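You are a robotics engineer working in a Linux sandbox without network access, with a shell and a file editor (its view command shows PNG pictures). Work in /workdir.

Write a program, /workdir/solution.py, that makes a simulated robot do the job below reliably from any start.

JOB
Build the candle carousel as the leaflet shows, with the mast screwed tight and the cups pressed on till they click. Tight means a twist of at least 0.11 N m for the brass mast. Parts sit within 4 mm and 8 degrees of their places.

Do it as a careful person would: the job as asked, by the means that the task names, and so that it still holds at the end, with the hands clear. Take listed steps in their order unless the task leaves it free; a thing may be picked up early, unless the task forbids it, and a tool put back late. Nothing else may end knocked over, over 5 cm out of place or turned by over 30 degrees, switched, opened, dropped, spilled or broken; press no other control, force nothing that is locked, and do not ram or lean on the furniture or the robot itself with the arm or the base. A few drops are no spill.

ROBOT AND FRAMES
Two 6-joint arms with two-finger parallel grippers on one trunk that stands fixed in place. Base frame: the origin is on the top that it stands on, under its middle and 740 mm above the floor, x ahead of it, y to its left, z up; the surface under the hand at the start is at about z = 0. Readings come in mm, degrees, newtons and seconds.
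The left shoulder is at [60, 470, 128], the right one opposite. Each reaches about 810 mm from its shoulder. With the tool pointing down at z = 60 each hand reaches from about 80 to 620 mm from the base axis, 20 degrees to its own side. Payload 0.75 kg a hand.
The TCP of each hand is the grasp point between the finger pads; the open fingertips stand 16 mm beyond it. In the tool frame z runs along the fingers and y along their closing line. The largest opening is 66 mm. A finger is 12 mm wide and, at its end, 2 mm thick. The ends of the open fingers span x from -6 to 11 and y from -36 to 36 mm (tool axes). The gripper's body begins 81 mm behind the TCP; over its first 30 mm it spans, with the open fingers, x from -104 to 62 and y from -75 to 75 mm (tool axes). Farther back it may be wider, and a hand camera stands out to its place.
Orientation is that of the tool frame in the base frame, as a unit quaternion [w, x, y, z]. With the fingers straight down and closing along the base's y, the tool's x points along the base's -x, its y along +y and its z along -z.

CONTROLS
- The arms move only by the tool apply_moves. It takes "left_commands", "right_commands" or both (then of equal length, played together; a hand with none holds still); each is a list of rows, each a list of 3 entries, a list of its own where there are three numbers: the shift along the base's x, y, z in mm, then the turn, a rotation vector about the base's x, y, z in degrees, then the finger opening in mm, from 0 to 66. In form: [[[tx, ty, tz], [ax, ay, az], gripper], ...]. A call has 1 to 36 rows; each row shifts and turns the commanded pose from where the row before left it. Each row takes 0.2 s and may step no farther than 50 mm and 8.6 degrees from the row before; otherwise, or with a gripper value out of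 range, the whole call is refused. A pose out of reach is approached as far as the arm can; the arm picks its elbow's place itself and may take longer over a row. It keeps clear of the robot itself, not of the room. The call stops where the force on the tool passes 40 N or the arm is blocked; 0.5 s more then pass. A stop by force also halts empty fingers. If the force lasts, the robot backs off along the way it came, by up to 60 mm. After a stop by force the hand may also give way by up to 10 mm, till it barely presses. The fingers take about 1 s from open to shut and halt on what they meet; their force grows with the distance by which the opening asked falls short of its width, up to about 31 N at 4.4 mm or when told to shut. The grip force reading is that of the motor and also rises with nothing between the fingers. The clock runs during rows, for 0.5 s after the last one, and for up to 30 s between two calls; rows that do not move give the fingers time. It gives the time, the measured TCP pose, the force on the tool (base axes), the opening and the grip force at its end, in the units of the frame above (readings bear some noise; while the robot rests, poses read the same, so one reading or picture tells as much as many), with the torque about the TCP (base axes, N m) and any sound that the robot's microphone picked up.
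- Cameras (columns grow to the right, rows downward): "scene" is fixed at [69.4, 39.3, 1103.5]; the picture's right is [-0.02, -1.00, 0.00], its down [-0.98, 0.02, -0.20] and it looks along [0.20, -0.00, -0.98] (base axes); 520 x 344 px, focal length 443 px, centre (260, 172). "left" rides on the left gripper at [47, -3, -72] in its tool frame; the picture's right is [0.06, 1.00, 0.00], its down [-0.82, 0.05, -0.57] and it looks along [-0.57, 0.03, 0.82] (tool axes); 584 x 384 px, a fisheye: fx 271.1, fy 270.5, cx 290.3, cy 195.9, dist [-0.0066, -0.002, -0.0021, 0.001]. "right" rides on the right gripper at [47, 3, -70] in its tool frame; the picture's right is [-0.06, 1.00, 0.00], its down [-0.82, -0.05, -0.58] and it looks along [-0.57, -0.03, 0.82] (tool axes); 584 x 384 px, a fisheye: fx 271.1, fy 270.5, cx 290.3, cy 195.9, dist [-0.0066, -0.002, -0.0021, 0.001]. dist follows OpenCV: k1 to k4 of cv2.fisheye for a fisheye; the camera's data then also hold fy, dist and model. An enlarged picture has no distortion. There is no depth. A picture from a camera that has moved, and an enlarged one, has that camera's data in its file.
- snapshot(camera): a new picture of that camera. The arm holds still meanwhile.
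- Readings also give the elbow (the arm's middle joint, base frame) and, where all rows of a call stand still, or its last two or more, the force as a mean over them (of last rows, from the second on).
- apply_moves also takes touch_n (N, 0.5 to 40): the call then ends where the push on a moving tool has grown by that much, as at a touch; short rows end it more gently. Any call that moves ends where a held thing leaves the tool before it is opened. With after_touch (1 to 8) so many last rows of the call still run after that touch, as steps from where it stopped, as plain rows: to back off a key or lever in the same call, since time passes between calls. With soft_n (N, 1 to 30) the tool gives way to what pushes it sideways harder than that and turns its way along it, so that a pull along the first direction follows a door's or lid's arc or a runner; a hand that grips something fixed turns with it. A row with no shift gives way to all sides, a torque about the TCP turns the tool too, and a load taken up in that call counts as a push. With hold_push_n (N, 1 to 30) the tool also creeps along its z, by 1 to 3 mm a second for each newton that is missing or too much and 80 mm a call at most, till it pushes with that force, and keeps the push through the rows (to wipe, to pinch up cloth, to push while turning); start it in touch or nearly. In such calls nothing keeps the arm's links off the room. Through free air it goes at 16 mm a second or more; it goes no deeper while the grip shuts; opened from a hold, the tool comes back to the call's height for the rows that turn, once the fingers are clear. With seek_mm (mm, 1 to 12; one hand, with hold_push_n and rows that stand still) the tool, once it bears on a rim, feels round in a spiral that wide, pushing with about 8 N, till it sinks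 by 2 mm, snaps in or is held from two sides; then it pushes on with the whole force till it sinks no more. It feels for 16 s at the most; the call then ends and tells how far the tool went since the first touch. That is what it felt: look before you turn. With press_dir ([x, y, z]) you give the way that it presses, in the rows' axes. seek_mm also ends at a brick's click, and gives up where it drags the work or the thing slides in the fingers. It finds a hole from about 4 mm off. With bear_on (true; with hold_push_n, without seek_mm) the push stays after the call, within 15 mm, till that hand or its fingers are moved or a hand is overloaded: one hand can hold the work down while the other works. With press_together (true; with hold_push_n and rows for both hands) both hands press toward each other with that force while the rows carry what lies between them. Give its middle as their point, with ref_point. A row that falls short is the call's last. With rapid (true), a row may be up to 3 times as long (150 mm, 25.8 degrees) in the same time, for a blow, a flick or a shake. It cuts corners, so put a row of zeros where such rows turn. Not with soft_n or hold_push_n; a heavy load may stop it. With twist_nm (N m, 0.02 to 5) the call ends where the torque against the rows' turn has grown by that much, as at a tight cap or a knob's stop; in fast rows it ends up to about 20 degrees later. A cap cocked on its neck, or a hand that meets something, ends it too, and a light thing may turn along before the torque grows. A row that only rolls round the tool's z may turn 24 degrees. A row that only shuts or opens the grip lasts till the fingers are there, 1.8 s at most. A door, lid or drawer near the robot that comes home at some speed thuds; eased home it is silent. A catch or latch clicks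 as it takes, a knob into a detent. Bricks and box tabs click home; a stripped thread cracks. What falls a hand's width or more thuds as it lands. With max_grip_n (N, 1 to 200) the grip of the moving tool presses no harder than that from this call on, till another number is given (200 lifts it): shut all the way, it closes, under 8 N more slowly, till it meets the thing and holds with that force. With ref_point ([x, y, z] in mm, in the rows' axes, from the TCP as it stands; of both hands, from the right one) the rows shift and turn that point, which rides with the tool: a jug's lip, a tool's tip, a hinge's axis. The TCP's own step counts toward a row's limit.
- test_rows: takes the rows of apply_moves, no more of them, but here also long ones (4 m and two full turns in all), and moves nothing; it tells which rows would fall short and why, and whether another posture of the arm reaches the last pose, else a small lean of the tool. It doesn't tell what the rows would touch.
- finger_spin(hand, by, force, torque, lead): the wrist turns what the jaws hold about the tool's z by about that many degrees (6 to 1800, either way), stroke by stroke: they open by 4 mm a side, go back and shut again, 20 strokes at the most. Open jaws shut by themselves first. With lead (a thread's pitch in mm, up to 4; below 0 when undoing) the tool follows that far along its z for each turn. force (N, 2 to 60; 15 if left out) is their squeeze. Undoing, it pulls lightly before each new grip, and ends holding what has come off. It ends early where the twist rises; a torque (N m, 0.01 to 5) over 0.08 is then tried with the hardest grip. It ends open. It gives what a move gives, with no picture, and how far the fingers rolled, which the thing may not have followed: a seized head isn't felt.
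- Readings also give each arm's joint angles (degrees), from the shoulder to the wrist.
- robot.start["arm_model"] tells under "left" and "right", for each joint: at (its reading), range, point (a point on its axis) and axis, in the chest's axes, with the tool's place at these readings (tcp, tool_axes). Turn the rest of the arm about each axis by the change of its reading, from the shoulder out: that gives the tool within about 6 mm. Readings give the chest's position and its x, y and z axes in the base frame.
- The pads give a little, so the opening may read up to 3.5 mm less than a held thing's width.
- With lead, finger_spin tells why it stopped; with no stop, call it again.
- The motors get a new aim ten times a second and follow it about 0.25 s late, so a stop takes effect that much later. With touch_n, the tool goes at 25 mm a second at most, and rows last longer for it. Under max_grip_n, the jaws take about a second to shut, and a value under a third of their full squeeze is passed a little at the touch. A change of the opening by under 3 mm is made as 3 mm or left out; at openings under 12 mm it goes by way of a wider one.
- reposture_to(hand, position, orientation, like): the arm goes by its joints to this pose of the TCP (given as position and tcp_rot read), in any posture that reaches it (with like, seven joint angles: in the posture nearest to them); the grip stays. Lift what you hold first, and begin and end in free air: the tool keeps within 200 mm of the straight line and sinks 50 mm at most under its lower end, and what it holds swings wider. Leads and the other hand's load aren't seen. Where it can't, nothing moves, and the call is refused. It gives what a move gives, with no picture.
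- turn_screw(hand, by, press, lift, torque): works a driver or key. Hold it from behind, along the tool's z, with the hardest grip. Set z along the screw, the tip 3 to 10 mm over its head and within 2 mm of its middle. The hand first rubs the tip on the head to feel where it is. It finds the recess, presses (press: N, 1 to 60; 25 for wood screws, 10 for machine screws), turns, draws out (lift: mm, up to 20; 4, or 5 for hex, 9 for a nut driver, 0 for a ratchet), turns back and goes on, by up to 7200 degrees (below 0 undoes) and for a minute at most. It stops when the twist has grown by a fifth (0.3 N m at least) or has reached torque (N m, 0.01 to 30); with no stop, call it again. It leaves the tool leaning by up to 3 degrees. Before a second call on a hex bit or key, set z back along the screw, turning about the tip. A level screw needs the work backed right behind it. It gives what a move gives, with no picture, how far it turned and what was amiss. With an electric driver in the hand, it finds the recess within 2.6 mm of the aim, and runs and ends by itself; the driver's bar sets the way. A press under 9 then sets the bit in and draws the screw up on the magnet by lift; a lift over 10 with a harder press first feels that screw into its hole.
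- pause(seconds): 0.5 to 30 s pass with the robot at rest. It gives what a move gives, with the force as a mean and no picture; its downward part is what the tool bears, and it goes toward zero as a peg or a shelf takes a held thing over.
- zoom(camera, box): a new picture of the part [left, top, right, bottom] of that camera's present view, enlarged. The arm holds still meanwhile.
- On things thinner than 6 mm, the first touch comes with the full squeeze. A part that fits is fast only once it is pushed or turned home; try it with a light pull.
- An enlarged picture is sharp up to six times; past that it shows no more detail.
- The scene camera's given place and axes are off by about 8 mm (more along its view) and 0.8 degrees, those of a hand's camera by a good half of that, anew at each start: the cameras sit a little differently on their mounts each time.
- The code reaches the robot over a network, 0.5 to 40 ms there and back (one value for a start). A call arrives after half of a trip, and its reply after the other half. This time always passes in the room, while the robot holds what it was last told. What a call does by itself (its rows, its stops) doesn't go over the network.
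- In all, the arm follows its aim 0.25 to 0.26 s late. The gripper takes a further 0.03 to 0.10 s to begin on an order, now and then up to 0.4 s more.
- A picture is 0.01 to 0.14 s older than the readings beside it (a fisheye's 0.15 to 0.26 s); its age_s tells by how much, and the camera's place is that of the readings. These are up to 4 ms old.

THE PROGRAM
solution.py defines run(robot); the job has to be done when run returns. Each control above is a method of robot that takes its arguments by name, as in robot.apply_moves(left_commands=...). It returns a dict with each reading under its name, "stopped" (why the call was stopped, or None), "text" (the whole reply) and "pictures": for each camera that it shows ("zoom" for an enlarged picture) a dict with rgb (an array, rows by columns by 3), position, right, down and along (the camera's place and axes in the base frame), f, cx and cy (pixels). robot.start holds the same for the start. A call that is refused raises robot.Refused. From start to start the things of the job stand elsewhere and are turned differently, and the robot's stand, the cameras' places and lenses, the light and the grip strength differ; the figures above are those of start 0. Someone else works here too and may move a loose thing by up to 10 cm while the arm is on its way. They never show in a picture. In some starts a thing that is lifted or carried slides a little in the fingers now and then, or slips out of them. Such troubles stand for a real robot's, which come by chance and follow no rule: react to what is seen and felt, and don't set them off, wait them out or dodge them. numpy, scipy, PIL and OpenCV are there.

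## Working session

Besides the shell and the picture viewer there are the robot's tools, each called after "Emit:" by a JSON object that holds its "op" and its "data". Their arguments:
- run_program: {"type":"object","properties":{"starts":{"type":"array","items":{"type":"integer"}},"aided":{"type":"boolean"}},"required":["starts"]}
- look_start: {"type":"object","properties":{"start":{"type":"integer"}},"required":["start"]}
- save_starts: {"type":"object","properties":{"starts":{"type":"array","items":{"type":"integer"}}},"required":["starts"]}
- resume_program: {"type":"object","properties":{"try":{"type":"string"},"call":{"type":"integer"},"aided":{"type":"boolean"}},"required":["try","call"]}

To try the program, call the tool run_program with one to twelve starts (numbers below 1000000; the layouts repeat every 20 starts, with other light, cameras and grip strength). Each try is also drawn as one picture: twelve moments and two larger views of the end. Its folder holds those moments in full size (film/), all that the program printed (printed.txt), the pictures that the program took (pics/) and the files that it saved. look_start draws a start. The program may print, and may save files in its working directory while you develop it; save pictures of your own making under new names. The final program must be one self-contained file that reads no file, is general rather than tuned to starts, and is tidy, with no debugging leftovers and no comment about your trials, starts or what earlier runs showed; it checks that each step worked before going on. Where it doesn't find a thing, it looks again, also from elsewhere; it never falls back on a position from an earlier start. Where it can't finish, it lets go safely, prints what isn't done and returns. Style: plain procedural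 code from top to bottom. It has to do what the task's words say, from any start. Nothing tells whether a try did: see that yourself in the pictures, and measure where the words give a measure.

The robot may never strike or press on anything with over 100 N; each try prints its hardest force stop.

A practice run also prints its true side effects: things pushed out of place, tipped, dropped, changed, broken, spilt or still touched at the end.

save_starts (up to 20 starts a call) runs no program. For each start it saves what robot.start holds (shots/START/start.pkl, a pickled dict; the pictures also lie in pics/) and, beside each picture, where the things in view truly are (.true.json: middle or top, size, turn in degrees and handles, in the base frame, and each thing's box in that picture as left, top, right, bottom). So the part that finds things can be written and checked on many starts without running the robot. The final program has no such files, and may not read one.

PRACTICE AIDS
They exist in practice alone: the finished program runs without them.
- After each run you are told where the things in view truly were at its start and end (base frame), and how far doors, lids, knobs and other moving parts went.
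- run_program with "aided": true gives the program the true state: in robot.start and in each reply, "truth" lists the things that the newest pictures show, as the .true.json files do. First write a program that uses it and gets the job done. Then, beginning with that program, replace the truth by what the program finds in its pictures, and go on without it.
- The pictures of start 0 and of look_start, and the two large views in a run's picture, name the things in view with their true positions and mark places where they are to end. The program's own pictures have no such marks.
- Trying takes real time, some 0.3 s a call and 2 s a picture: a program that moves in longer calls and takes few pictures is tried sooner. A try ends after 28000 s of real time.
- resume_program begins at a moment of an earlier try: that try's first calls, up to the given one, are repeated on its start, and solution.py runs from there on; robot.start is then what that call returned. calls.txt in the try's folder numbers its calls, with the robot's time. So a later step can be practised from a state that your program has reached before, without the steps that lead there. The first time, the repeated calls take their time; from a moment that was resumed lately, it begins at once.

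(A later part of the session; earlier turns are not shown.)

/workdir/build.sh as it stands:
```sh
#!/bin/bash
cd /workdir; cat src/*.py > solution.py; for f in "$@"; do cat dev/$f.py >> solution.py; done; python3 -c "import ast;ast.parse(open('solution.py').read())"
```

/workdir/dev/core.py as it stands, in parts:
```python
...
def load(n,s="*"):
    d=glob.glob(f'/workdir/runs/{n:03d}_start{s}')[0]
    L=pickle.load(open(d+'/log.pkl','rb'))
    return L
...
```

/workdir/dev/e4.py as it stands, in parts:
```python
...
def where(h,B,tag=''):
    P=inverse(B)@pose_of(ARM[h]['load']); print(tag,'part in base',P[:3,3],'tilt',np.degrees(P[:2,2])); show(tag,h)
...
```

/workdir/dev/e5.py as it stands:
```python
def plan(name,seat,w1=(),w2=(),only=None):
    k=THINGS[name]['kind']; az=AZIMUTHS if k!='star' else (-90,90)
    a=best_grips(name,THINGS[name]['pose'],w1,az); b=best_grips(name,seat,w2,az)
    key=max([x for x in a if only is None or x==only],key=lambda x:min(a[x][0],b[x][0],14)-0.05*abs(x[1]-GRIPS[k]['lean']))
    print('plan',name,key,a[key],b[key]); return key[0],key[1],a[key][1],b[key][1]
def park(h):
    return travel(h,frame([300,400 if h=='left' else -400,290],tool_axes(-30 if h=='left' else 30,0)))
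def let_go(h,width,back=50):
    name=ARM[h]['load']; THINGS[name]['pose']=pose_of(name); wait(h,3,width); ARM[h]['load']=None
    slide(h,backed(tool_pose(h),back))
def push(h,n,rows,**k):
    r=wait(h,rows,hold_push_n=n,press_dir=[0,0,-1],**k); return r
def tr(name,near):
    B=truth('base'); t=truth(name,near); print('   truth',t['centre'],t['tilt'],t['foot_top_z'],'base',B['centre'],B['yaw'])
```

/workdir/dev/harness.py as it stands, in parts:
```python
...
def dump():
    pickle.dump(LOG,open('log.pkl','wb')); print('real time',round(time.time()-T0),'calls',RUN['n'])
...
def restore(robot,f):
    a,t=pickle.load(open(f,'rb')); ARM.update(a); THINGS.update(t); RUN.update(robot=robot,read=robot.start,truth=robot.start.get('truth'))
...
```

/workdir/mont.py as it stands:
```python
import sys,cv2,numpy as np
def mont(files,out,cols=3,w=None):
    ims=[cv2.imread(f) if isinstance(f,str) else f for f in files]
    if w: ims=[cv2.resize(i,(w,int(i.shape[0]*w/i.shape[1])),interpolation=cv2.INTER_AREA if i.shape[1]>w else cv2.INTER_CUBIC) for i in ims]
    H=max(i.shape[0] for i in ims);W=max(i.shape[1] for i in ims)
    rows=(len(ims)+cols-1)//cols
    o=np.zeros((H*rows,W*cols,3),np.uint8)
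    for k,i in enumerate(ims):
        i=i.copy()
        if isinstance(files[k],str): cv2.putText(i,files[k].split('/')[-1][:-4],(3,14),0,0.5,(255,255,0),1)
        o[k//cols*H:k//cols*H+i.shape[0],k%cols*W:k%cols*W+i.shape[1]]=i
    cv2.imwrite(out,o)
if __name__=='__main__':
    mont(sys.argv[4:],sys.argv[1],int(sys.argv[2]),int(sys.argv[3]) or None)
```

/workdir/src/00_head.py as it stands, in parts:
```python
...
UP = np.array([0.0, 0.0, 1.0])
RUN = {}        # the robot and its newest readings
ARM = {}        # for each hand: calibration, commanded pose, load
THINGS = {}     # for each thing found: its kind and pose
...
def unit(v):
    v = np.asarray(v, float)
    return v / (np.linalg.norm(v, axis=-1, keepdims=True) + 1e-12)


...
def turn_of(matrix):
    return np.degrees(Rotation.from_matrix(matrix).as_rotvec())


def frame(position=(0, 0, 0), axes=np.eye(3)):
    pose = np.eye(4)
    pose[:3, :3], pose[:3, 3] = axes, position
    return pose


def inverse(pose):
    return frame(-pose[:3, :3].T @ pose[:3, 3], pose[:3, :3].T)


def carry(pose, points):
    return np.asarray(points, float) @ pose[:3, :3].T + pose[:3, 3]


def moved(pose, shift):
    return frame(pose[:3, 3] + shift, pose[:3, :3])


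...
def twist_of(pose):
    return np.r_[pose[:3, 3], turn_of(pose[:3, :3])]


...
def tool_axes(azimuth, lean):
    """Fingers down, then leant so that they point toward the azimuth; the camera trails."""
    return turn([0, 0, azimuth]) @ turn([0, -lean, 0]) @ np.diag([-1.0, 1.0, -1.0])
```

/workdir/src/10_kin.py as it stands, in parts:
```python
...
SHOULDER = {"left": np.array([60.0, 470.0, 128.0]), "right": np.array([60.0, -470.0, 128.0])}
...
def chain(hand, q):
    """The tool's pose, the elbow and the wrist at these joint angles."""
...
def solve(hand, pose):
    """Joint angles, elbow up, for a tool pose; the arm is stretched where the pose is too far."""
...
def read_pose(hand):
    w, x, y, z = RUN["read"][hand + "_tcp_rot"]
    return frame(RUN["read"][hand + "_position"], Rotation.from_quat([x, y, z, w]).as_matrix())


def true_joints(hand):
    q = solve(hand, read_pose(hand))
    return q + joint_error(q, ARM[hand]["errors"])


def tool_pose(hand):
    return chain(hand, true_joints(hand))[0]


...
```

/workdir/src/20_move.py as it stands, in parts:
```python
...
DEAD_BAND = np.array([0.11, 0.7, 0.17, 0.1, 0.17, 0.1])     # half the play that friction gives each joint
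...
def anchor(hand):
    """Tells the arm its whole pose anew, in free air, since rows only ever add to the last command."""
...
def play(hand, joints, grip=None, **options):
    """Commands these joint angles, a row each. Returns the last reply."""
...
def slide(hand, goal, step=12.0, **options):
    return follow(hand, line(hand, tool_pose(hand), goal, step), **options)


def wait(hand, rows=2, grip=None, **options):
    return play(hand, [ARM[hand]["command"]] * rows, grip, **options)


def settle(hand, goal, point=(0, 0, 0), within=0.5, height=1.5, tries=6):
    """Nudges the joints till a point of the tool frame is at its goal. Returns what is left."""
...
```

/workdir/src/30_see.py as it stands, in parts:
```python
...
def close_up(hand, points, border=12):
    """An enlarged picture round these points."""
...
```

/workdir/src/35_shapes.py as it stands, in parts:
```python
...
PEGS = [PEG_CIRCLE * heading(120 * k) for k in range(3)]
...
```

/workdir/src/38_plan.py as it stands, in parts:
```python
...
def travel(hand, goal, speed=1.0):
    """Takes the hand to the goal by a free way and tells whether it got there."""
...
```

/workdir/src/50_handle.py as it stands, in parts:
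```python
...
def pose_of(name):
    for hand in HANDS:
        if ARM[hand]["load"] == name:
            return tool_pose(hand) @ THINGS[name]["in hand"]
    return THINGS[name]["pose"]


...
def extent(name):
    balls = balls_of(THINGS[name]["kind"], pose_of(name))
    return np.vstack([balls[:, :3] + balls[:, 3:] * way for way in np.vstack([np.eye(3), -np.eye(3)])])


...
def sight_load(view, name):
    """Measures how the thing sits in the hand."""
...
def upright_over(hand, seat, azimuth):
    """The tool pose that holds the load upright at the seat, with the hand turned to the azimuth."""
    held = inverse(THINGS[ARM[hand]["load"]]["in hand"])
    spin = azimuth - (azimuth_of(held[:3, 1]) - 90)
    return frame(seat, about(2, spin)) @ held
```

Emit:
{"op": "resume_program", "data": {"try": "runs/019_start12", "call": 158, "aided": true}}

```text
start 12: the program ran to its end; ended at 239 s after 8 calls; force stops 2, the hardest at 50 N; side effects: carousel cup0 is still touched; picture: runs/020_start12/film.png
truly, at the start (base frame, mm): chime candle middle [375.0, -140.0, 53.0], turned -90.0 degrees; chime candle middle [375.0, -190.0, 53.0], turned -90.0 degrees; chime candle middle [375.0, -240.0, 53.0], turned -90.0 degrees; brass fan wheel middle [355.0, 245.0, 29.0], turned -90.0 degrees; red star middle [215.0, 250.0, 43.0], turned -90.0 degrees; brass mast middle [245.0, 145.0, 84.0], turned -90.0 degrees; brass candle cup middle [300.0, -194.0, 24.0], turned 49.0 degrees; brass candle cup middle [160.0, -222.0, 24.0], turned -33.0 degrees; brass candle cup middle [185.0, -45.0, 24.0], turned 60.0 degrees; red iron base middle [305.0, 10.0, 21.0], turned -90.0 degrees; green work board middle [395.0, 10.0, 18.0], turned -90.0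 degrees; leaflet middle [549.0, 10.0, 142.0], turned -90.0 degrees
truly, at the end (base frame, mm): chime candle middle [375.0, -140.0, 53.0], turned -90.0 degrees; chime candle middle [375.0, -190.0, 53.0], turned -90.0 degrees; chime candle middle [375.0, -240.0, 53.0], turned -90.0 degrees; brass fan wheel middle [355.0, 245.0, 29.0], turned -90.0 degrees; red star middle [215.0, 250.0, 43.0], turned -90.0 degrees; brass mast middle [299.0, 9.0, 98.0], turned -13.0 degrees; brass candle cup middle [346.0, 5.0, 38.0], turned -150.0 degrees; brass candle cup middle [160.0, -222.0, 24.0], turned -33.0 degrees; brass candle cup middle [185.0, -45.0, 24.0], turned 59.0 degrees; red iron base middle [299.0, 9.0, 21.0], turned -95.0 degrees; green work board middle [395.0, 10.0, 18.0], turned -90.0 degrees; leaflet middle [549.0, 10.0, 142.0], turned -90.0 degrees
-95.0
   [4 apply_moves] None ['heard: snap']
F 6 part in base [46.99 -0.25 14.15] tilt [-1.32  0.39]
F 6: open 17.4 grip 32.2 F [1.3, 1.2, 29.1] T [0.22, 0.59, 0.15]
    dq [-0.32  1.83  0.95 -3.23 -1.5  -0.24] tau [ -0.11 -15.27  -7.99   4.5    1.42   0.07]
   truth [346.0, 5.0, 38.0] 0 [23.0, 52.0] base [299.0, 9.0, 21.0] -95.0
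   [5 apply_moves] stopped in row 3 (right hand): the force on the tool passed its limit at 44 N (the readings are from after the stop); the commanded pose is now the measured one ['stops so far: 1, the hardest at 44 N', 'stopped in row 3 (right hand): the force on the tool passed its limit at 44 N (the readings are from after the stop); the commanded pose is now the measured one']
F 9 part in base [47.48 -0.18 13.8 ] tilt [-2.18  0.69]
F 9: open 17.4 grip 32.3 F [4.1, 2.6, 1.4] T [0.01, 0.05, -0.01]
    dq [-0.36  2.28  0.22 -3.22 -0.7   0.37] tau [-1.18 -1.11 -1.52  0.34 -0.86  0.03]
   truth [346.0, 5.0, 38.0] 0 [23.0, 52.0] base [299.0, 9.0, 21.0] -95.0
   [6 apply_moves] None ['stops so far: 1, the hardest at 44 N']
F 12 part in base [47.47 -0.4  13.89] tilt [-2.94  0.77]
F 12: open 17.4 grip 31.9 F [6.9, 9.2, 22.5] T [0.04, 0.78, 0.03]
    dq [-0.7   5.3   0.65 -7.17 -1.21 -0.33] tau [ -0.56 -12.33  -8.44   4.32  -0.66   0.34]
   truth [346.0, 5.0, 38.0] 0 [23.0, 52.0] base [299.0, 9.0, 21.0] -95.0
   [7 apply_moves] None ['stops so far: 1, the hardest at 44 N']
F 15 part in base [47.66 -0.59 13.91] tilt [-4.05  1.12]
F 15: open 17.4 grip 31.7 F [9.3, 12.9, 35.4] T [0.14, 1.04, -0.04]
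    dq [-1.    6.9   0.95 -8.67 -1.41 -0.43] tau [ -0.69 -19.42 -13.02   6.54  -0.92   0.46]
   truth [346.0, 5.0, 38.0] 0 [23.0, 52.0] base [299.0, 9.0, 21.0] -95.0
   [8 apply_moves] stopped in row 2 (right hand): the force on the tool passed its limit at 50 N (the readings are from after the stop); the commanded pose is now the measured one ['stops so far: 2, the hardest at 50 N', 'stopped in row 2 (right hand): the force on the tool passed its limit at 50 N (the readings are from after the stop); the commanded pose is now the measured one']
F 18 part in base [47.93 -0.55 13.76] tilt [-4.05  1.57]
F 18: open 17.4 grip 31.9 F [4.0, 2.9, 1.5] T [-0.23, 0.13, 0.12]
    dq [-1.    7.05  0.7  -8.69 -1.11 -0.81] tau [-0.92 -0.95 -1.39  0.23 -0.67  0.09]
   truth [346.0, 5.0, 38.0] 0 [23.0, 52.0] base [299.0, 9.0, 21.0] -95.0
0 [-56.55  -0.04]
1 [57.46  4.57]
2 [447.35   1.25]
3 [20.82 -0.86]
4 [-39.05  -0.76]
5 [10.34 -0.09]
real time 67 calls 8
```

```bash
cd /workdir; head -22 runs/020_start12/printed.txt
```

```text
hover part in base [46.89 -0.23 25.51] tilt [-0.22 -0.36]
hover: open 17.4 grip 32.1 F [-2.4, -2.8, 2.7] T [-0.15, 0.02, 0.16]
    dq [ 0.05 -0.34 -0.44  0.43 -0.35  0.01] tau [ 0.48 -1.05  0.25 -0.01  0.98 -0.02]
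down part in base [47.43  0.29 17.03] tilt [-0.13 -0.21]
down: open 17.4 grip 31.8 F [-2.8, -2.9, 2.6] T [-0.13, 0.08, 0.16]
    dq [ 0.05 -0.6  -0.12  0.48 -0.39 -0.3 ] tau [ 0.64 -0.91  0.42  0.02  1.09  0.  ]
F 3 part in base [47.32  0.47 15.04] tilt [-0.48  0.03]
F 3: open 17.4 grip 32.3 F [2.6, 1.3, 16.1] T [-0.03, 0.37, 0.15]
    dq [-0.09  0.46  0.47 -1.62 -0.92 -0.32] tau [-0.69 -8.46 -4.71  2.41  0.55  0.1 ]
   truth [346.0, 5.0, 38.0] 0 [24.0, 53.0] base [299.0, 9.0, 21.0] -95.0
   [4 apply_moves] None ['heard: snap']
F 6 part in base [46.99 -0.25 14.15] tilt [-1.32  0.39]
F 6: open 17.4 grip 32.2 F [1.3, 1.2, 29.1] T [0.22, 0.59, 0.15]
    dq [-0.32  1.83  0.95 -3.23 -1.5  -0.24] tau [ -0.11 -15.27  -7.99   4.5    1.42   0.07]
   truth [346.0, 5.0, 38.0] 0 [23.0, 52.0] base [299.0, 9.0, 21.0] -95.0
   [5 apply_moves] stopped in row 3 (right hand): the force on the tool passed its limit at 44 N (the readings are from after the stop); the commanded pose is now the measured one ['stops so far: 1, the hardest at 44 N', 'stopped in row 3 (right hand): the force on the tool passed its limit at 44 N (the readings are from after the stop); the commanded pose is now the measured one']
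F 9 part in base [47.48 -0.18 13.8 ] tilt [-2.18  0.69]
F 9: open 17.4 grip 32.3 F [4.1, 2.6, 1.4] T [0.01, 0.05, -0.01]
    dq [-0.36  2.28  0.22 -3.22 -0.7   0.37] tau [-1.18 -1.11 -1.52  0.34 -0.86  0.03]
   truth [346.0, 5.0, 38.0] 0 [23.0, 52.0] base [299.0, 9.0, 21.0] -95.0
   [6 apply_moves] None ['stops so far: 1, the hardest at 44 N']
F 12 part in base [47.47 -0.4  13.89] tilt [-2.94  0.77]
```

```bash
cd /workdir; cat > dev/x.py <<'E'
def run(robot):
    restore(robot,'/workdir/runs/019_start12/state_29.pkl')
    h='right'; B=THINGS['base']['pose']; name='cup 1'; th=THINGS[name]
    G0=upright_over(h,carry(B,PEGS[0]+13*UP)+[0,0,11],135)
    out=unit((B[:3,3]-SHOULDER[h])*[1,1,0]); side=np.cross(UP,out)
    for o,s in ((1.2,0),(-1.2,0),(0,1.5),(2.5,0),(-2,-2)):
        G=moved(G0,o*out+s*side)
        anchor(h); slide(h,moved(G,[0,0,4])); slide(h,G); settle(h,G,th['in hand'][:3,3],0.4,1.0); where(h,B,'--- %s %s'%(o,s))
        t=RUN['read']['clock']
        push(h,6,6); where(h,B,'push')
        if (inverse(B)@pose_of(name))[2,3]>17.5:
            push(h,8,2,seek_mm=4); where(h,B,'seek'); print(RUN['read']['clock']-t)
        tr('cup',B[:3,3])
        slide(h,moved(tool_pose(h),[0,0,22]),speed=0.3); where(h,B,'up')
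        print('  in hand',sight_load(close_up(h,extent(name)),name),twist_of(THINGS[name]['in hand']))
    dump()
E
./build.sh harness e4 e5 x
```

```text
(no output)
```

Emit:
{"op": "resume_program", "data": {"try": "runs/019_start12", "call": 158, "aided": true}}

```text
start 12: the program ran to its end; ended at 331 s after 63 calls; force stops 1, the hardest at 40 N; side effects: carousel cup0 is still touched; picture: runs/021_start12/film.png
truly, at the start (base frame, mm): chime candle middle [375.0, -140.0, 53.0], turned -90.0 degrees; chime candle middle [375.0, -190.0, 53.0], turned -90.0 degrees; chime candle middle [375.0, -240.0, 53.0], turned -90.0 degrees; brass fan wheel middle [355.0, 245.0, 29.0], turned -90.0 degrees; red star middle [215.0, 250.0, 43.0], turned -90.0 degrees; brass mast middle [245.0, 145.0, 84.0], turned -90.0 degrees; brass candle cup middle [300.0, -194.0, 24.0], turned 49.0 degrees; brass candle cup middle [160.0, -222.0, 24.0], turned -33.0 degrees; brass candle cup middle [185.0, -45.0, 24.0], turned 60.0 degrees; red iron base middle [305.0, 10.0, 21.0], turned -90.0 degrees; green work board middle [395.0, 10.0, 18.0], turned -90.0 degrees; leaflet middle [549.0, 10.0, 142.0], turned -90.0 degrees
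truly, at the end (base frame, mm): chime candle middle [375.0, -140.0, 53.0], turned -90.0 degrees; chime candle middle [375.0, -190.0, 53.0], turned -90.0 degrees; chime candle middle [375.0, -240.0, 53.0], turned -90.0 degrees; brass fan wheel middle [355.0, 245.0, 29.0], turned -90.0 degrees; red star middle [215.0, 250.0, 43.0], turned -90.0 degrees; brass mast middle [301.0, 3.0, 98.0], turned -8.0 degrees; brass candle cup middle [348.0, 3.0, 38.0], turned -154.0 degrees; brass candle cup middle [160.0, -222.0, 24.0], turned -33.0 degrees; brass candle cup middle [185.0, -45.0, 24.0], turned 59.0 degrees; green work board middle [395.0, 10.0, 18.0], turned -90.0 degrees; red iron base middle [301.0, 3.0, 21.0], turned -91.0 degrees; leaflet middle [548.0, 10.0, 142.0], turned -90.0 degrees
 -2.7]']
seek part in base [49.78 -0.72 16.52] tilt [ 1.2  -1.36]
seek: open 17.4 grip 31.8 F [14.3, 14.4, 1.5] T [-0.17, 0.23, 0.15]
19.30000000000001
   truth [349.0, 3.0, 38.0] 0 [23.0, 52.0] base [302.0, 5.0, 21.0] -92.0
up part in base [47.47 -8.63 16.31] tilt [1.06 0.32]
up: open 17.4 grip 31.9 F [10.5, 11.5, -11.2] T [0.25, -0.13, -0.31]
  in hand 0.7732476481216949 [  18.37   -0.08   24.85  -32.91 -123.83   16.14]
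--- 2.5 0 part in base [49.33  1.61 21.95] tilt [-1.25  1.38]
--- 2.5 0: open 17.7 grip 32.2 F [3.3, 0.5, -7.9] T [-0.1, -0.31, 0.28]
push part in base [51.6   3.43 17.33] tilt [-0.9   1.09]
push: open 17.4 grip 31.9 F [0.9, -6.2, -0.4] T [-0.21, -0.12, 0.16]
   truth [350.0, 8.0, 38.0] 0 [23.0, 52.0] base [303.0, 7.0, 21.0] -88.0
up part in base [48.46 -0.71 17.68] tilt [-0.    2.22]
up: open 17.4 grip 32.2 F [13.6, 10.8, -16.2] T [0.34, -0.41, -0.28]
  in hand 0.7816199937919177 [  20.56   -0.87   27.51  -35.44 -124.28   14.45]
   [53 apply_moves] stopped in row 1 (right hand): the force on the tool passed its limit at 40 N (the readings are from after the stop); the commanded pose is now the measured one ['stops so far: 1, the hardest at 40 N', 'stopped in row 1 (right hand): the force on the tool passed its limit at 40 N (the readings are from after the stop); the commanded pose is now the measured one']
   [54 apply_moves] None ['stops so far: 1, the hardest at 40 N']
   [55 apply_moves] None ['stops so far: 1, the hardest at 40 N']
   [56 apply_moves] None ['stops so far: 1, the hardest at 40 N']
   [57 apply_moves] None ['stops so far: 1, the hardest at 40 N']
   [58 apply_moves] None ['stops so far: 1, the hardest at 40 N']
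   [59 apply_moves] None ['stops so far: 1, the hardest at 40 N']
   [60 apply_moves] None ['stops so far: 1, the hardest at 40 N']
--- -2 -2 part in base [47.94 -1.74 17.93] tilt [-1.22 -1.57]
--- -2 -2: open 17.4 grip 32.7 F [-7.7, -5.5, -9.1] T [-0.03, -0.54, -0.11]
   [61 apply_moves] None ['stops so far: 1, the hardest at 40 N']
push part in base [49.85 -0.11 15.87] tilt [-1.   -2.23]
push: open 17.4 grip 31.7 F [-0.2, -4.4, 1.1] T [-0.3, 0.0, 0.23]
   truth [348.0, 3.0, 38.0] 0 [23.0, 52.0] base [301.0, 4.0, 21.0] -90.0
   [62 apply_moves] None ['stops so far: 1, the hardest at 40 N']
up part in base [49.39 -1.17 15.96] tilt [-0.69 -1.9 ]
up: open 17.4 grip 32.1 F [6.3, 6.9, -11.1] T [0.26, -0.23, -0.21]
  in hand 0.7810661942730048 [  21.93   -0.1    28.75  -32.98 -124.31   16.05]
real time 255 calls 63
```

```bash
cd /workdir; cat runs/021_start12/printed.txt
```

```text
--- 1.2 0 part in base [48.08  1.48 24.19] tilt [ 0.34 -0.23]
--- 1.2 0: open 17.4 grip 32.2 F [-5.9, -5.2, 0.4] T [-0.13, 0.11, 0.2]
push part in base [51.25  4.92 21.33] tilt [ 0.13 -1.35]
push: open 17.4 grip 32.2 F [1.3, 0.0, 8.7] T [-0.16, 0.13, 0.17]
   [11 apply_moves] None ['the right tool went since the first touch: [0.9, -1.9, -0.3]']
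seek part in base [52.74  3.77 20.96] tilt [-0.02 -1.84]
seek: open 17.4 grip 32.3 F [-4.8, -9.8, 10.6] T [-0.03, 0.16, 0.04]
18.5
   truth [352.0, 7.0, 45.0] 0 [30.0, 59.0] base [299.0, 9.0, 21.0] -95.0
up part in base [37.29  2.55 24.91] tilt [0.44 0.21]
up: open 17.4 grip 32.2 F [3.5, 2.4, -4.9] T [0.09, -0.01, -0.07]
  in hand 0.7256765925544193 [  16.85    0.32   22.86  -31.36 -123.65   17.14]
--- -1.2 0 part in base [48.03 -2.59 23.66] tilt [-2.26  2.68]
--- -1.2 0: open 17.4 grip 31.9 F [11.0, 10.1, -4.0] T [-0.02, -0.16, -0.02]
push part in base [47.99 -1.16 21.77] tilt [-3.05  1.59]
push: open 17.4 grip 32.3 F [0.7, 1.3, 2.1] T [-0.15, 0.05, 0.14]
   [24 apply_moves] stopped in row 2 (right hand): it sank and bears again, or is held from two sides; the commanded pose is now the measured one ['the right tool went since the first touch: [-0.6, -2.2, -1.5]', 'heard: snap', 'stopped in row 2 (right hand): it sank and bears again, or is held from two sides; the commanded pose is now the measured one']
seek part in base [47.01 -1.06 14.3 ] tilt [-1.82  0.01]
seek: open 17.4 grip 32.1 F [-5.5, -2.6, -1.5] T [0.04, 0.12, -0.29]
15.900000000000034
   truth [345.0, 4.0, 38.0] 0 [23.0, 52.0] base [299.0, 8.0, 21.0] -96.0
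up part in base [46.29 -4.03 14.79] tilt [-1.63  1.  ]
up: open 17.4 grip 32.2 F [5.0, 5.9, -11.3] T [0.18, -0.12, -0.29]
  in hand 0.7535685015353956 [  16.63    0.31   23.39  -31.77 -125.03   16.8 ]
--- 0 1.5 part in base [46.57  0.26 25.25] tilt [0.7  0.45]
--- 0 1.5: open 17.7 grip 32.0 F [11.9, 5.9, -12.0] T [0.35, -0.28, -0.13]
push part in base [47.71 -0.31 20.16] tilt [0.19 0.15]
push: open 17.4 grip 31.7 F [9.3, 0.7, -4.1] T [-0.11, -0.01, 0.25]
   [37 apply_moves] None ['the right tool went since the first touch: [1.5, -2.2, -2.7]']
seek part in base [49.78 -0.72 16.52] tilt [ 1.2  -1.36]
seek: open 17.4 grip 31.8 F [14.3, 14.4, 1.5] T [-0.17, 0.23, 0.15]
19.30000000000001
   truth [349.0, 3.0, 38.0] 0 [23.0, 52.0] base [302.0, 5.0, 21.0] -92.0
up part in base [47.47 -8.63 16.31] tilt [1.06 0.32]
up: open 17.4 grip 31.9 F [10.5, 11.5, -11.2] T [0.25, -0.13, -0.31]
  in hand 0.7732476481216949 [  18.37   -0.08   24.85  -32.91 -123.83   16.14]
--- 2.5 0 part in base [49.33  1.61 21.95] tilt [-1.25  1.38]
--- 2.5 0: open 17.7 grip 32.2 F [3.3, 0.5, -7.9] T [-0.1, -0.31, 0.28]
push part in base [51.6   3.43 17.33] tilt [-0.9   1.09]
push: open 17.4 grip 31.9 F [0.9, -6.2, -0.4] T [-0.21, -0.12, 0.16]
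   truth [350.0, 8.0, 38.0] 0 [23.0, 52.0] base [303.0, 7.0, 21.0] -88.0
up part in base [48.46 -0.71 17.68] tilt [-0.    2.22]
up: open 17.4 grip 32.2 F [13.6, 10.8, -16.2] T [0.34, -0.41, -0.28]
  in hand 0.7816199937919177 [  20.56   -0.87   27.51  -35.44 -124.28   14.45]
   [53 apply_moves] stopped in row 1 (right hand): the force on the tool passed its limit at 40 N (the readings are from after the stop); the commanded pose is now the measured one ['stops so far: 1, the hardest at 40 N', 'stopped in row 1 (right hand): the force on the tool passed its limit at 40 N (the readings are from after the stop); the commanded pose is now the measured one']
   [54 apply_moves] None ['stops so far: 1, the hardest at 40 N']
   [55 apply_moves] None ['stops so far: 1, the hardest at 40 N']
   [56 apply_moves] None ['stops so far: 1, the hardest at 40 N']
   [57 apply_moves] None ['stops so far: 1, the hardest at 40 N']
   [58 apply_moves] None ['stops so far: 1, the hardest at 40 N']
   [59 apply_moves] None ['stops so far: 1, the hardest at 40 N']
   [60 apply_moves] None ['stops so far: 1, the hardest at 40 N']
--- -2 -2 part in base [47.94 -1.74 17.93] tilt [-1.22 -1.57]
--- -2 -2: open 17.4 grip 32.7 F [-7.7, -5.5, -9.1] T [-0.03, -0.54, -0.11]
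   [61 apply_moves] None ['stops so far: 1, the hardest at 40 N']
push part in base [49.85 -0.11 15.87] tilt [-1.   -2.23]
push: open 17.4 grip 31.7 F [-0.2, -4.4, 1.1] T [-0.3, 0.0, 0.23]
   truth [348.0, 3.0, 38.0] 0 [23.0, 52.0] base [301.0, 4.0, 21.0] -90.0
   [62 apply_moves] None ['stops so far: 1, the hardest at 40 N']
up part in base [49.39 -1.17 15.96] tilt [-0.69 -1.9 ]
up: open 17.4 grip 32.1 F [6.3, 6.9, -11.1] T [0.26, -0.23, -0.21]
  in hand 0.7810661942730048 [  21.93   -0.1    28.75  -32.98 -124.31   16.05]
real time 255 calls 63
```

```bash
cd /workdir; cat >> dev/e5.py <<'E'
def jac(h,q):
    P=chain(h,q)[0]; J=[]
    for one in np.eye(6):
        Q=chain(h,q+0.01*one)[0]; J.append(np.r_[(Q[:3,3]-P[:3,3])/1000,np.radians(turn_of(Q[:3,:3]@P[:3,:3].T))]/np.radians(0.01))
    return np.array(J).T
E
cat > dev/x.py <<'E'
def run(robot):
    restore(robot,'/workdir/runs/019_start12/state_8.pkl')
    h='right'; D=[]; rg=np.random.default_rng(0)
    def log(tag):
        r=RUN['read']; q=solve(h,read_pose(h)); tau=jac(h,q).T@np.r_[r[h+'_force'],r[h+'_wrist_torque']]
        D.append((tag,ARM[h]['command'].copy(),q,tau,np.r_[r[h+'_force'],r[h+'_wrist_torque']],r[h+'_joint angles']))
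    K=np.array([0.75,5.5,7.5,1.25,1.0,1.0])
    for at,az,lean in (([330,-90,0],10,40),([330,-330,0],60,20)):
        R=tool_axes(az,lean); G=frame(np.array(at)+[0,0,10]-R@[0,0,16]+[0,0,12],R); ARM[h]['grip']=30
        travel(h,moved(G,[0,0,60])); slide(h,G); wait(h,2); log('free')
        q0=ARM[h]['command'].copy()
        for i in range(12):
            play(h,[q0+rg.uniform(-1,1,6)*DEAD_BAND*1.2]*3); log('air')
        slide(h,moved(G,[0,0,-12]),speed=0.2); wait(h,2); log('down')
        q0=ARM[h]['command'].copy(); J=jac(h,true_joints(h))
        for i in range(30):
            F=min(3*i,rg.uniform(8,22))
            q=q0+J.T@[0,0,-F,0,0,0]/K+rg.uniform(-1,1,6)*[1,0.4,0.15,0.5,0.5,1]*(i>5)
            r=play(h,[q]*3); log('press')
            if r['stopped']: break
        play(h,[q0]*2); slide(h,moved(G,[0,0,80]))
    pickle.dump(D,open('D.pkl','wb'))
    dump()
E
./build.sh harness e4 e5 x
```

```text
(no output)
```

Emit:
{"op": "resume_program", "data": {"try": "runs/019_start12", "call": 137}}

```text
start 12: the program ran to its end; ended at 317 s after 99 calls; force stops 0; side effects: none; picture: runs/022_start12/film.png
truly, at the start (base frame, mm): chime candle middle [375.0, -140.0, 53.0], turned -90.0 degrees; chime candle middle [375.0, -190.0, 53.0], turned -90.0 degrees; chime candle middle [375.0, -240.0, 53.0], turned -90.0 degrees; brass fan wheel middle [355.0, 245.0, 29.0], turned -90.0 degrees; red star middle [215.0, 250.0, 43.0], turned -90.0 degrees; brass mast middle [245.0, 145.0, 84.0], turned -90.0 degrees; brass candle cup middle [300.0, -194.0, 24.0], turned 49.0 degrees; brass candle cup middle [160.0, -222.0, 24.0], turned -33.0 degrees; brass candle cup middle [185.0, -45.0, 24.0], turned 60.0 degrees; red iron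 base middle [305.0, 10.0, 21.0], turned -90.0 degrees; green work board middle [395.0, 10.0, 18.0], turned -90.0 degrees; leaflet middle [549.0, 10.0, 142.0], turned -90.0 degrees
truly, at the end (base frame, mm): chime candle middle [375.0, -140.0, 53.0], turned -90.0 degrees; chime candle middle [375.0, -190.0, 53.0], turned -90.0 degrees; chime candle middle [375.0, -240.0, 53.0], turned -90.0 degrees; brass fan wheel middle [355.0, 245.0, 29.0], turned -90.0 degrees; red star middle [215.0, 250.0, 43.0], turned -90.0 degrees; brass mast middle [299.0, 9.0, 98.0], turned -13.0 degrees; brass candle cup middle [300.0, -194.0, 24.0], turned 49.0 degrees; brass candle cup middle [160.0, -222.0, 24.0], turned -33.0 degrees; brass candle cup middle [185.0, -45.0, 24.0], turned 59.0 degrees; red iron base middle [299.0, 9.0, 21.0], turned -95.0 degrees; green work board middle [395.0, 10.0, 18.0], turned -90.0 degrees; leaflet middle [549.0, 10.0, 142.0], turned -90.0 degrees
real time 226 calls 99
```

```bash
cd /workdir/dev; cat > t2.py <<'E'
from core import *
D=pickle.load(open('../runs/022_start12/D.pkl','rb'))
idx=[i for i,d in enumerate(D) if d[0]=='free']+[len(D)]
for a,b in zip(idx,idx[1:]):
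    for tag in ('air','press'):
        E=[d for d in D[a:b] if d[0]==tag]
        dq=np.array([d[1]-d[2] for d in E]); tau=np.array([d[3] for d in E])
        for j in range(6):
            p=np.polyfit(dq[:,j],-tau[:,j],1); print(tag,j,'K %.2f off %.2f'%tuple(p),'rms %.2f'%np.std(-tau[:,j]-np.polyval(p,dq[:,j])),'range %.2f %.2f'%(np.ptp(dq[:,j]),np.ptp(tau[:,j])))
    for d in D[a:b]:
        if d[0]!='air': print(d[0],d[1]-d[2],d[2]-D[a+13][2],d[4])
E
python3 t2.py
```

```text
air 0 K 0.41 off 0.03 rms 0.32 range 0.30 1.08
air 1 K 1.52 off 0.88 rms 0.41 range 1.24 2.43
air 2 K 0.60 off 0.09 rms 0.75 range 0.57 2.49
air 3 K 0.11 off -0.03 rms 0.16 range 0.79 0.47
air 4 K -0.00 off -0.03 rms 0.37 range 0.63 1.46
air 5 K 0.13 off -0.01 rms 0.04 range 0.69 0.15
press 0 K 1.37 off 0.08 rms 0.41 range 2.02 3.35
press 1 K 4.49 off 3.38 rms 0.88 range 2.09 10.27
press 2 K 5.92 off 1.83 rms 1.07 range 0.84 6.48
press 3 K 0.80 off 0.64 rms 0.23 range 2.06 1.94
press 4 K 1.35 off -0.84 rms 0.49 range 1.14 2.72
press 5 K 0.15 off 0.06 rms 0.09 range 1.99 0.44
free [-0.27 -0.06 -0.25 -0.3   0.05  0.18] [ 0.2  -1.25 -0.11  1.46  0.2  -1.16] [ 0.1   1.1   3.8  -0.12 -0.01 -0.15]
down [ 0.39  0.13  0.21 -0.09 -0.47  0.9 ] [0. 0. 0. 0. 0. 0.] [-2.1  -2.6  10.7  -0.29 -0.04 -0.14]
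press [ 0.36  0.13  0.1   0.28 -0.4   0.5 ] [ 0.03 -0.01  0.11 -0.37 -0.07  0.39] [-1.8  -3.   11.4  -0.27 -0.01 -0.15]
press [ 0.37  0.42  0.14  0.53 -0.4   0.67] [ 0.02 -0.05  0.18 -0.43 -0.17  0.23] [ 0.5  -2.8  10.1  -0.13 -0.08  0.09]
press [ 0.31  0.61  0.27  0.88 -0.61  0.39] [ 0.08  0.    0.16 -0.58 -0.07  0.51] [ 0.   -2.   15.4  -0.17  0.06 -0.05]
press [ 0.31  0.86  0.39  1.07 -0.71  0.39] [ 0.08  0.    0.16 -0.58 -0.07  0.51] [ 1.4  -1.2  17.4  -0.22 -0.1  -0.19]
press [ 0.31  1.11  0.45  1.38 -0.76  0.4 ] [ 0.08 -0.01  0.21 -0.69 -0.12  0.5 ] [-1.2  -1.3  20.5  -0.33 -0.11 -0.21]
press [ 0.36  1.38  0.62  1.3  -0.81  0.68] [ 0.03 -0.03  0.15 -0.42 -0.17  0.22] [-1.3  -4.2  21.6  -0.31 -0.2  -0.15]
press [ 0.39  1.98  0.58  1.85 -1.33  0.36] [ 0.02 -0.05  0.18 -0.43 -0.17  0.23] [ -4.2  -10.2   31.7   -0.44  -0.22  -0.16]
press [ 1.29  1.32  0.58  0.88 -0.5   0.26] [ 0.03 -0.    0.09 -0.32 -0.05  0.09] [ 2.2  -4.4  19.9   0.01 -0.13  0.07]
press [-0.09  0.98  0.52  1.16 -0.7   0.39] [ 0.05  0.01  0.07 -0.31 -0.03  0.09] [-0.8  -1.5  20.4  -0.32 -0.16 -0.05]
press [ 0.92  1.39  0.54  1.67 -0.69  0.25] [ 0.11 -0.04  0.33 -1.   -0.19  0.84] [ 0.6  -4.5  23.4  -0.33 -0.19 -0.1 ]
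press [-0.44  1.68  0.8   1.65 -0.7   0.11] [ 0.12 -0.02  0.28 -0.91 -0.12  0.62] [-1.4   3.5  26.3  -0.27 -0.05 -0.34]
press [-0.57  1.68  0.67  1.59 -1.09  1.37] [-0.02 -0.07  0.15 -0.25 -0.26 -0.07] [-3.7  -2.7  25.9  -0.41 -0.2   0.04]
press [-0.33  2.21  0.73  1.42 -0.99  0.94] [-0.02 -0.07  0.15 -0.25 -0.26 -0.07] [-2.7  -2.1  30.2  -0.4  -0.1  -0.31]
press [ 0.98  1.81  0.79  1.94 -0.54  0.99] [-0.04 -0.08  0.16 -0.27 -0.28 -0.07] [ 3.7  -1.1  25.   -0.1  -0.05  0.22]
press [ 1.37  1.11  0.38  1.56 -0.41  1.  ] [ 0.01 -0.09  0.22 -0.44 -0.18  0.23] [ 4.   -2.9  16.    0.02 -0.16  0.29]
press [ 1.17  2.15  0.79  1.88 -1.26  0.67] [ 0.07 -0.08  0.33 -0.83 -0.28  0.57] [-1.3  -4.5  34.2  -0.47 -0.03 -0.41]
press [-0.35  1.57  0.7   1.96 -0.72 -0.27] [ 0.07 -0.07  0.31 -0.82 -0.28  0.55] [-6.1  -4.1  30.2  -0.44 -0.15 -0.2 ]
press [ 0.51  1.22  0.58  1.55 -0.84  1.13] [-0.07 -0.18  0.36 -0.57 -0.63  0.32] [-1.4  -2.7  24.4  -0.59 -0.23 -0.14]
press [ 0.62  1.89  0.66  1.9  -1.02  1.16] [-0.05 -0.14  0.27 -0.41 -0.49 -0.11] [-1.6  -7.1  29.4  -0.51 -0.27 -0.06]
press [ 1.41  1.28  0.59  1.44 -0.82  0.99] [-0.09 -0.16  0.24 -0.22 -0.53 -0.31] [ 1.4  -2.8  23.2  -0.46 -0.12 -0.18]
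press [ 0.97  0.69  0.27  1.05 -0.26  1.72] [-0.13 -0.17  0.25 -0.19 -0.54  0.  ] [ 2.1  -3.6  14.9  -0.14 -0.06  0.23]
press [ 1.19  1.39  0.62  1.13 -0.53  1.03] [ 0.03 -0.04  0.17 -0.43 -0.2   0.13] [ 2.3  -3.6  21.1  -0.07  0.03  0.1 ]
press [-0.33  1.53  0.54  1.52 -0.82  0.77] [ 0.05 -0.05  0.18 -0.43 -0.2   0.15] [-3.1  -4.3  24.5  -0.25 -0.12  0.06]
press [-0.36  1.88  0.55  1.9  -0.65  1.59] [-0.06 -0.14  0.28 -0.45 -0.47  0.28] [-3.5  -2.5  26.4  -0.59 -0.29 -0.09]
press [ 1.37  1.35  0.35  1.29 -0.32  1.13] [-0.05 -0.13  0.25 -0.38 -0.4   0.07] [ 5.8   3.3  15.3  -0.13 -0.07  0.09]
press [-0.46  2.23  0.6   1.76 -0.2   1.05] [-0.02 -0.14  0.35 -0.67 -0.47  0.41] [-2.9  -0.8  29.7  -0.33  0.09 -0.09]
press [ 0.23  1.72  0.39  1.62 -0.34  1.23] [ 0.01 -0.09  0.25 -0.55 -0.34  0.27] [-0.8  -7.   24.   -0.27 -0.08  0.19]
press [ 0.96  0.98  0.44  1.1  -0.59  0.08] [ 0.02 -0.06  0.2  -0.46 -0.26  0.05] [-0.2  -6.8  18.   -0.07 -0.05  0.12]
press [-0.61  1.53  0.58  1.   -0.35  1.37] [ 0.   -0.09  0.26 -0.57 -0.38  0.17] [-7.   -7.6  25.7  -0.32  0.   -0.04]
press [ 1.08  1.92  0.93  2.34 -0.85  1.15] [-0.01 -0.08  0.24 -0.55 -0.34  0.25] [ -0.6  -10.6   28.    -0.23  -0.15   0.28]
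air 0 K -0.51 off -0.03 rms 0.22 range 0.27 0.69
air 1 K 1.69 off 0.91 rms 0.29 range 1.20 2.21
air 2 K 1.93 off 0.96 rms 0.41 range 0.36 1.48
air 3 K 0.00 off -0.00 rms 0.08 range 0.64 0.26
air 4 K -1.44 off 0.15 rms 0.31 range 0.36 1.12
air 5 K 0.11 off 0.03 rms 0.04 range 0.83 0.15
press 0 K 1.31 off -0.36 rms 0.26 range 1.83 2.75
press 1 K 3.69 off 2.62 rms 0.81 range 1.40 6.12
press 2 K 4.72 off 1.61 rms 0.89 range 0.96 5.50
press 3 K 0.66 off -0.10 rms 0.20 range 1.33 1.04
press 4 K 0.94 off 0.32 rms 0.48 range 1.65 2.56
press 5 K 0.12 off -0.08 rms 0.06 range 2.22 0.37
free [ 0.11  0.21 -0.24 -0.03 -0.11 -0.04] [ 0.32 -1.6  -0.53 -1.95  2.3   2.99] [ 0.5  -0.7   3.8  -0.09  0.19  0.08]
down [ 0.39  0.13  0.14 -0.07 -0.65  0.83] [0. 0. 0. 0. 0. 0.] [-0.7  -0.2   7.8  -0.14  0.09  0.05]
press [ 0.39  0.13  0.14 -0.07 -0.65  0.83] [0. 0. 0. 0. 0. 0.] [ 1.   -1.2   6.7  -0.11  0.07  0.06]
press [ 0.46  0.31  0.11 -0.54 -0.13  1.04] [-0.07 -0.02  0.14  0.39 -0.42 -0.21] [ 1.1  -0.9  12.4  -0.1   0.29  0.14]
press [ 0.44  0.47  0.22 -0.61 -0.03  1.01] [-0.05 -0.01  0.13  0.39 -0.43 -0.18] [-2.4  -2.   19.   -0.01  0.4   0.11]
press [ 0.33  0.66  0.3  -0.43  0.16  0.54] [ 0.06 -0.05  0.15  0.12 -0.52  0.29] [-3.8  -1.6  19.5  -0.06  0.15  0.11]
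press [ 0.32  0.77  0.5  -0.37  0.12  0.4 ] [ 0.06  0.01  0.05 -0.01 -0.39  0.43] [-5.   -3.6  20.9   0.03  0.14  0.03]
press [ 0.52  0.9   0.61 -0.89  0.07  0.94] [-0.13  0.04  0.06  0.43 -0.25 -0.11] [-5.6  -2.5  20.4  -0.21 -0.27 -0.12]
press [-0.43  1.02  0.78 -0.64  0.39 -0.13] [-0.01  0.02 -0.04 -0.2  -0.03  0.15] [-1.1   2.6  16.1   0.15 -0.17 -0.15]
press [ 0.22  0.76  0.42 -0.58 -0.15  0.66] [-0.19  0.2  -0.06  0.63 -0.57  0.34] [-7.4  -2.3  22.6  -0.31  0.05 -0.04]
press [ 0.86  1.53  0.93 -0.53  1.01  0.81] [-0.04  0.15 -0.02  0.39 -0.64  0.58] [-3.   -4.7  26.7  -0.19 -0.23 -0.09]
press [ 0.6   0.89  1.07 -0.8   0.66 -0.56] [ 0.05  0.23 -0.21 -0.07 -0.38  0.72] [ 0.4  -0.6  23.7  -0.02 -0.04 -0.26]
press [ 0.41  0.91  0.99 -0.8   0.37 -0.07] [ 0.05  0.23 -0.21 -0.07 -0.38  0.72] [ 1.3  -1.   24.8  -0.01  0.26 -0.08]
press [ 0.66  0.86  0.98 -0.24  0.29 -0.36] [ 0.12  0.23 -0.2  -0.24 -0.45  0.76] [ 0.6  -4.4  27.5   0.02  0.39  0.05]
press [0.73 0.66 0.65 0.18 0.26 0.17] [ 0.05  0.23 -0.21 -0.07 -0.38  0.72] [-1.7  -3.8  19.2  -0.08 -0.14 -0.04]
press [ 0.31  0.95  0.96 -0.85  0.57  0.79] [ 0.05  0.23 -0.21 -0.07 -0.38  0.72] [ 1.7   1.9  17.5   0.09 -0.16 -0.16]
press [ 0.19  0.94  0.88 -0.42  0.24 -0.06] [-0.06  0.2  -0.11  0.33 -0.45  0.22] [-2.    0.6  23.2  -0.15 -0.23 -0.07]
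press [ 1.24  0.66  0.88 -0.79  0.7   0.93] [-0.07  0.21 -0.13  0.33 -0.42  0.12] [ 6.2  -0.4  19.9  -0.13  0.05  0.04]
press [-0.4   0.6   0.61 -0.88 -0.09  0.6 ] [ 0.02  0.11 -0.    0.25 -0.65  0.33] [ 2.9   5.1  16.4   0.02  0.31  0.08]
press [-0.29  0.76  0.64 -1.15 -0.04  0.7 ] [-0.18  0.17 -0.03  0.7  -0.48 -0.31] [-0.9   3.5  18.7  -0.06 -0.04 -0.01]
press [ 0.54  0.71  0.65 -0.33  0.42  0.4 ] [-0.    0.14 -0.1   0.06 -0.48  0.55] [ 1.5   0.3  14.4   0.06 -0.1  -0.07]
press [ 0.64  0.77  0.65 -0.69  0.33  0.53] [-0.    0.16 -0.09  0.08 -0.51  0.53] [ 4.8   0.   16.7   0.05  0.23  0.06]
press [ 0.28  0.94  0.94 -0.87  0.45  0.3 ] [-0.13  0.14 -0.08  0.3  -0.23 -0.31] [ 4.    2.3  17.1   0.11 -0.18 -0.17]
press [ 1.32  0.91  0.74 -0.67  0.02  1.66] [-0.05  0.12 -0.05  0.06 -0.35  0.11] [ 3.1  -3.9  22.5  -0.02  0.24  0.15]
press [ 1.35  1.2   0.91 -0.33  0.5   0.22] [-0.05  0.12 -0.05  0.06 -0.35  0.11] [ 2.7  -4.9  24.9   0.04  0.2  -0.04]
press [ 0.29  1.36  0.93 -0.98  0.16  0.84] [-0.02  0.13 -0.05  0.05 -0.35  0.14] [-1.3   0.5  27.7  -0.05  0.    0.  ]
press [-0.47  0.52  0.54 -0.55 -0.04  1.05] [-0.11  0.09  0.03  0.34 -0.47  0.21] [-1.3   0.7  18.8  -0.14  0.22  0.19]
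press [ 1.12  1.24  0.51 -0.43  0.46 -0.51] [ 0.27 -0.09  0.24 -0.26 -0.99  0.74] [ 0.1  -3.7  22.5   0.15  0.21 -0.13]
press [ 0.4   0.66  0.53 -0.32  0.34  0.28] [ 0.01 -0.02  0.18  0.25 -0.73  0.56] [ 3.5  -0.5  15.9   0.    0.21  0.15]
press [ 0.7   0.81  0.44 -0.18  0.76  0.37] [ 0.14 -0.07  0.2  -0.08 -0.83  1.26] [ 0.5  -1.4  13.5   0.05 -0.19 -0.04]
press [ 0.22  0.71  0.51 -0.43 -0.02  0.71] [-0.02  0.04  0.05  0.14 -0.42  0.84] [-4.3  -0.9  14.7  -0.12 -0.35 -0.04]
press [ 0.86  0.74  0.54 -0.43 -0.23  0.69] [-0.13  0.08  0.05  0.45 -0.38 -0.56] [-2.   -2.5  17.6  -0.12 -0.05 -0.05]
```

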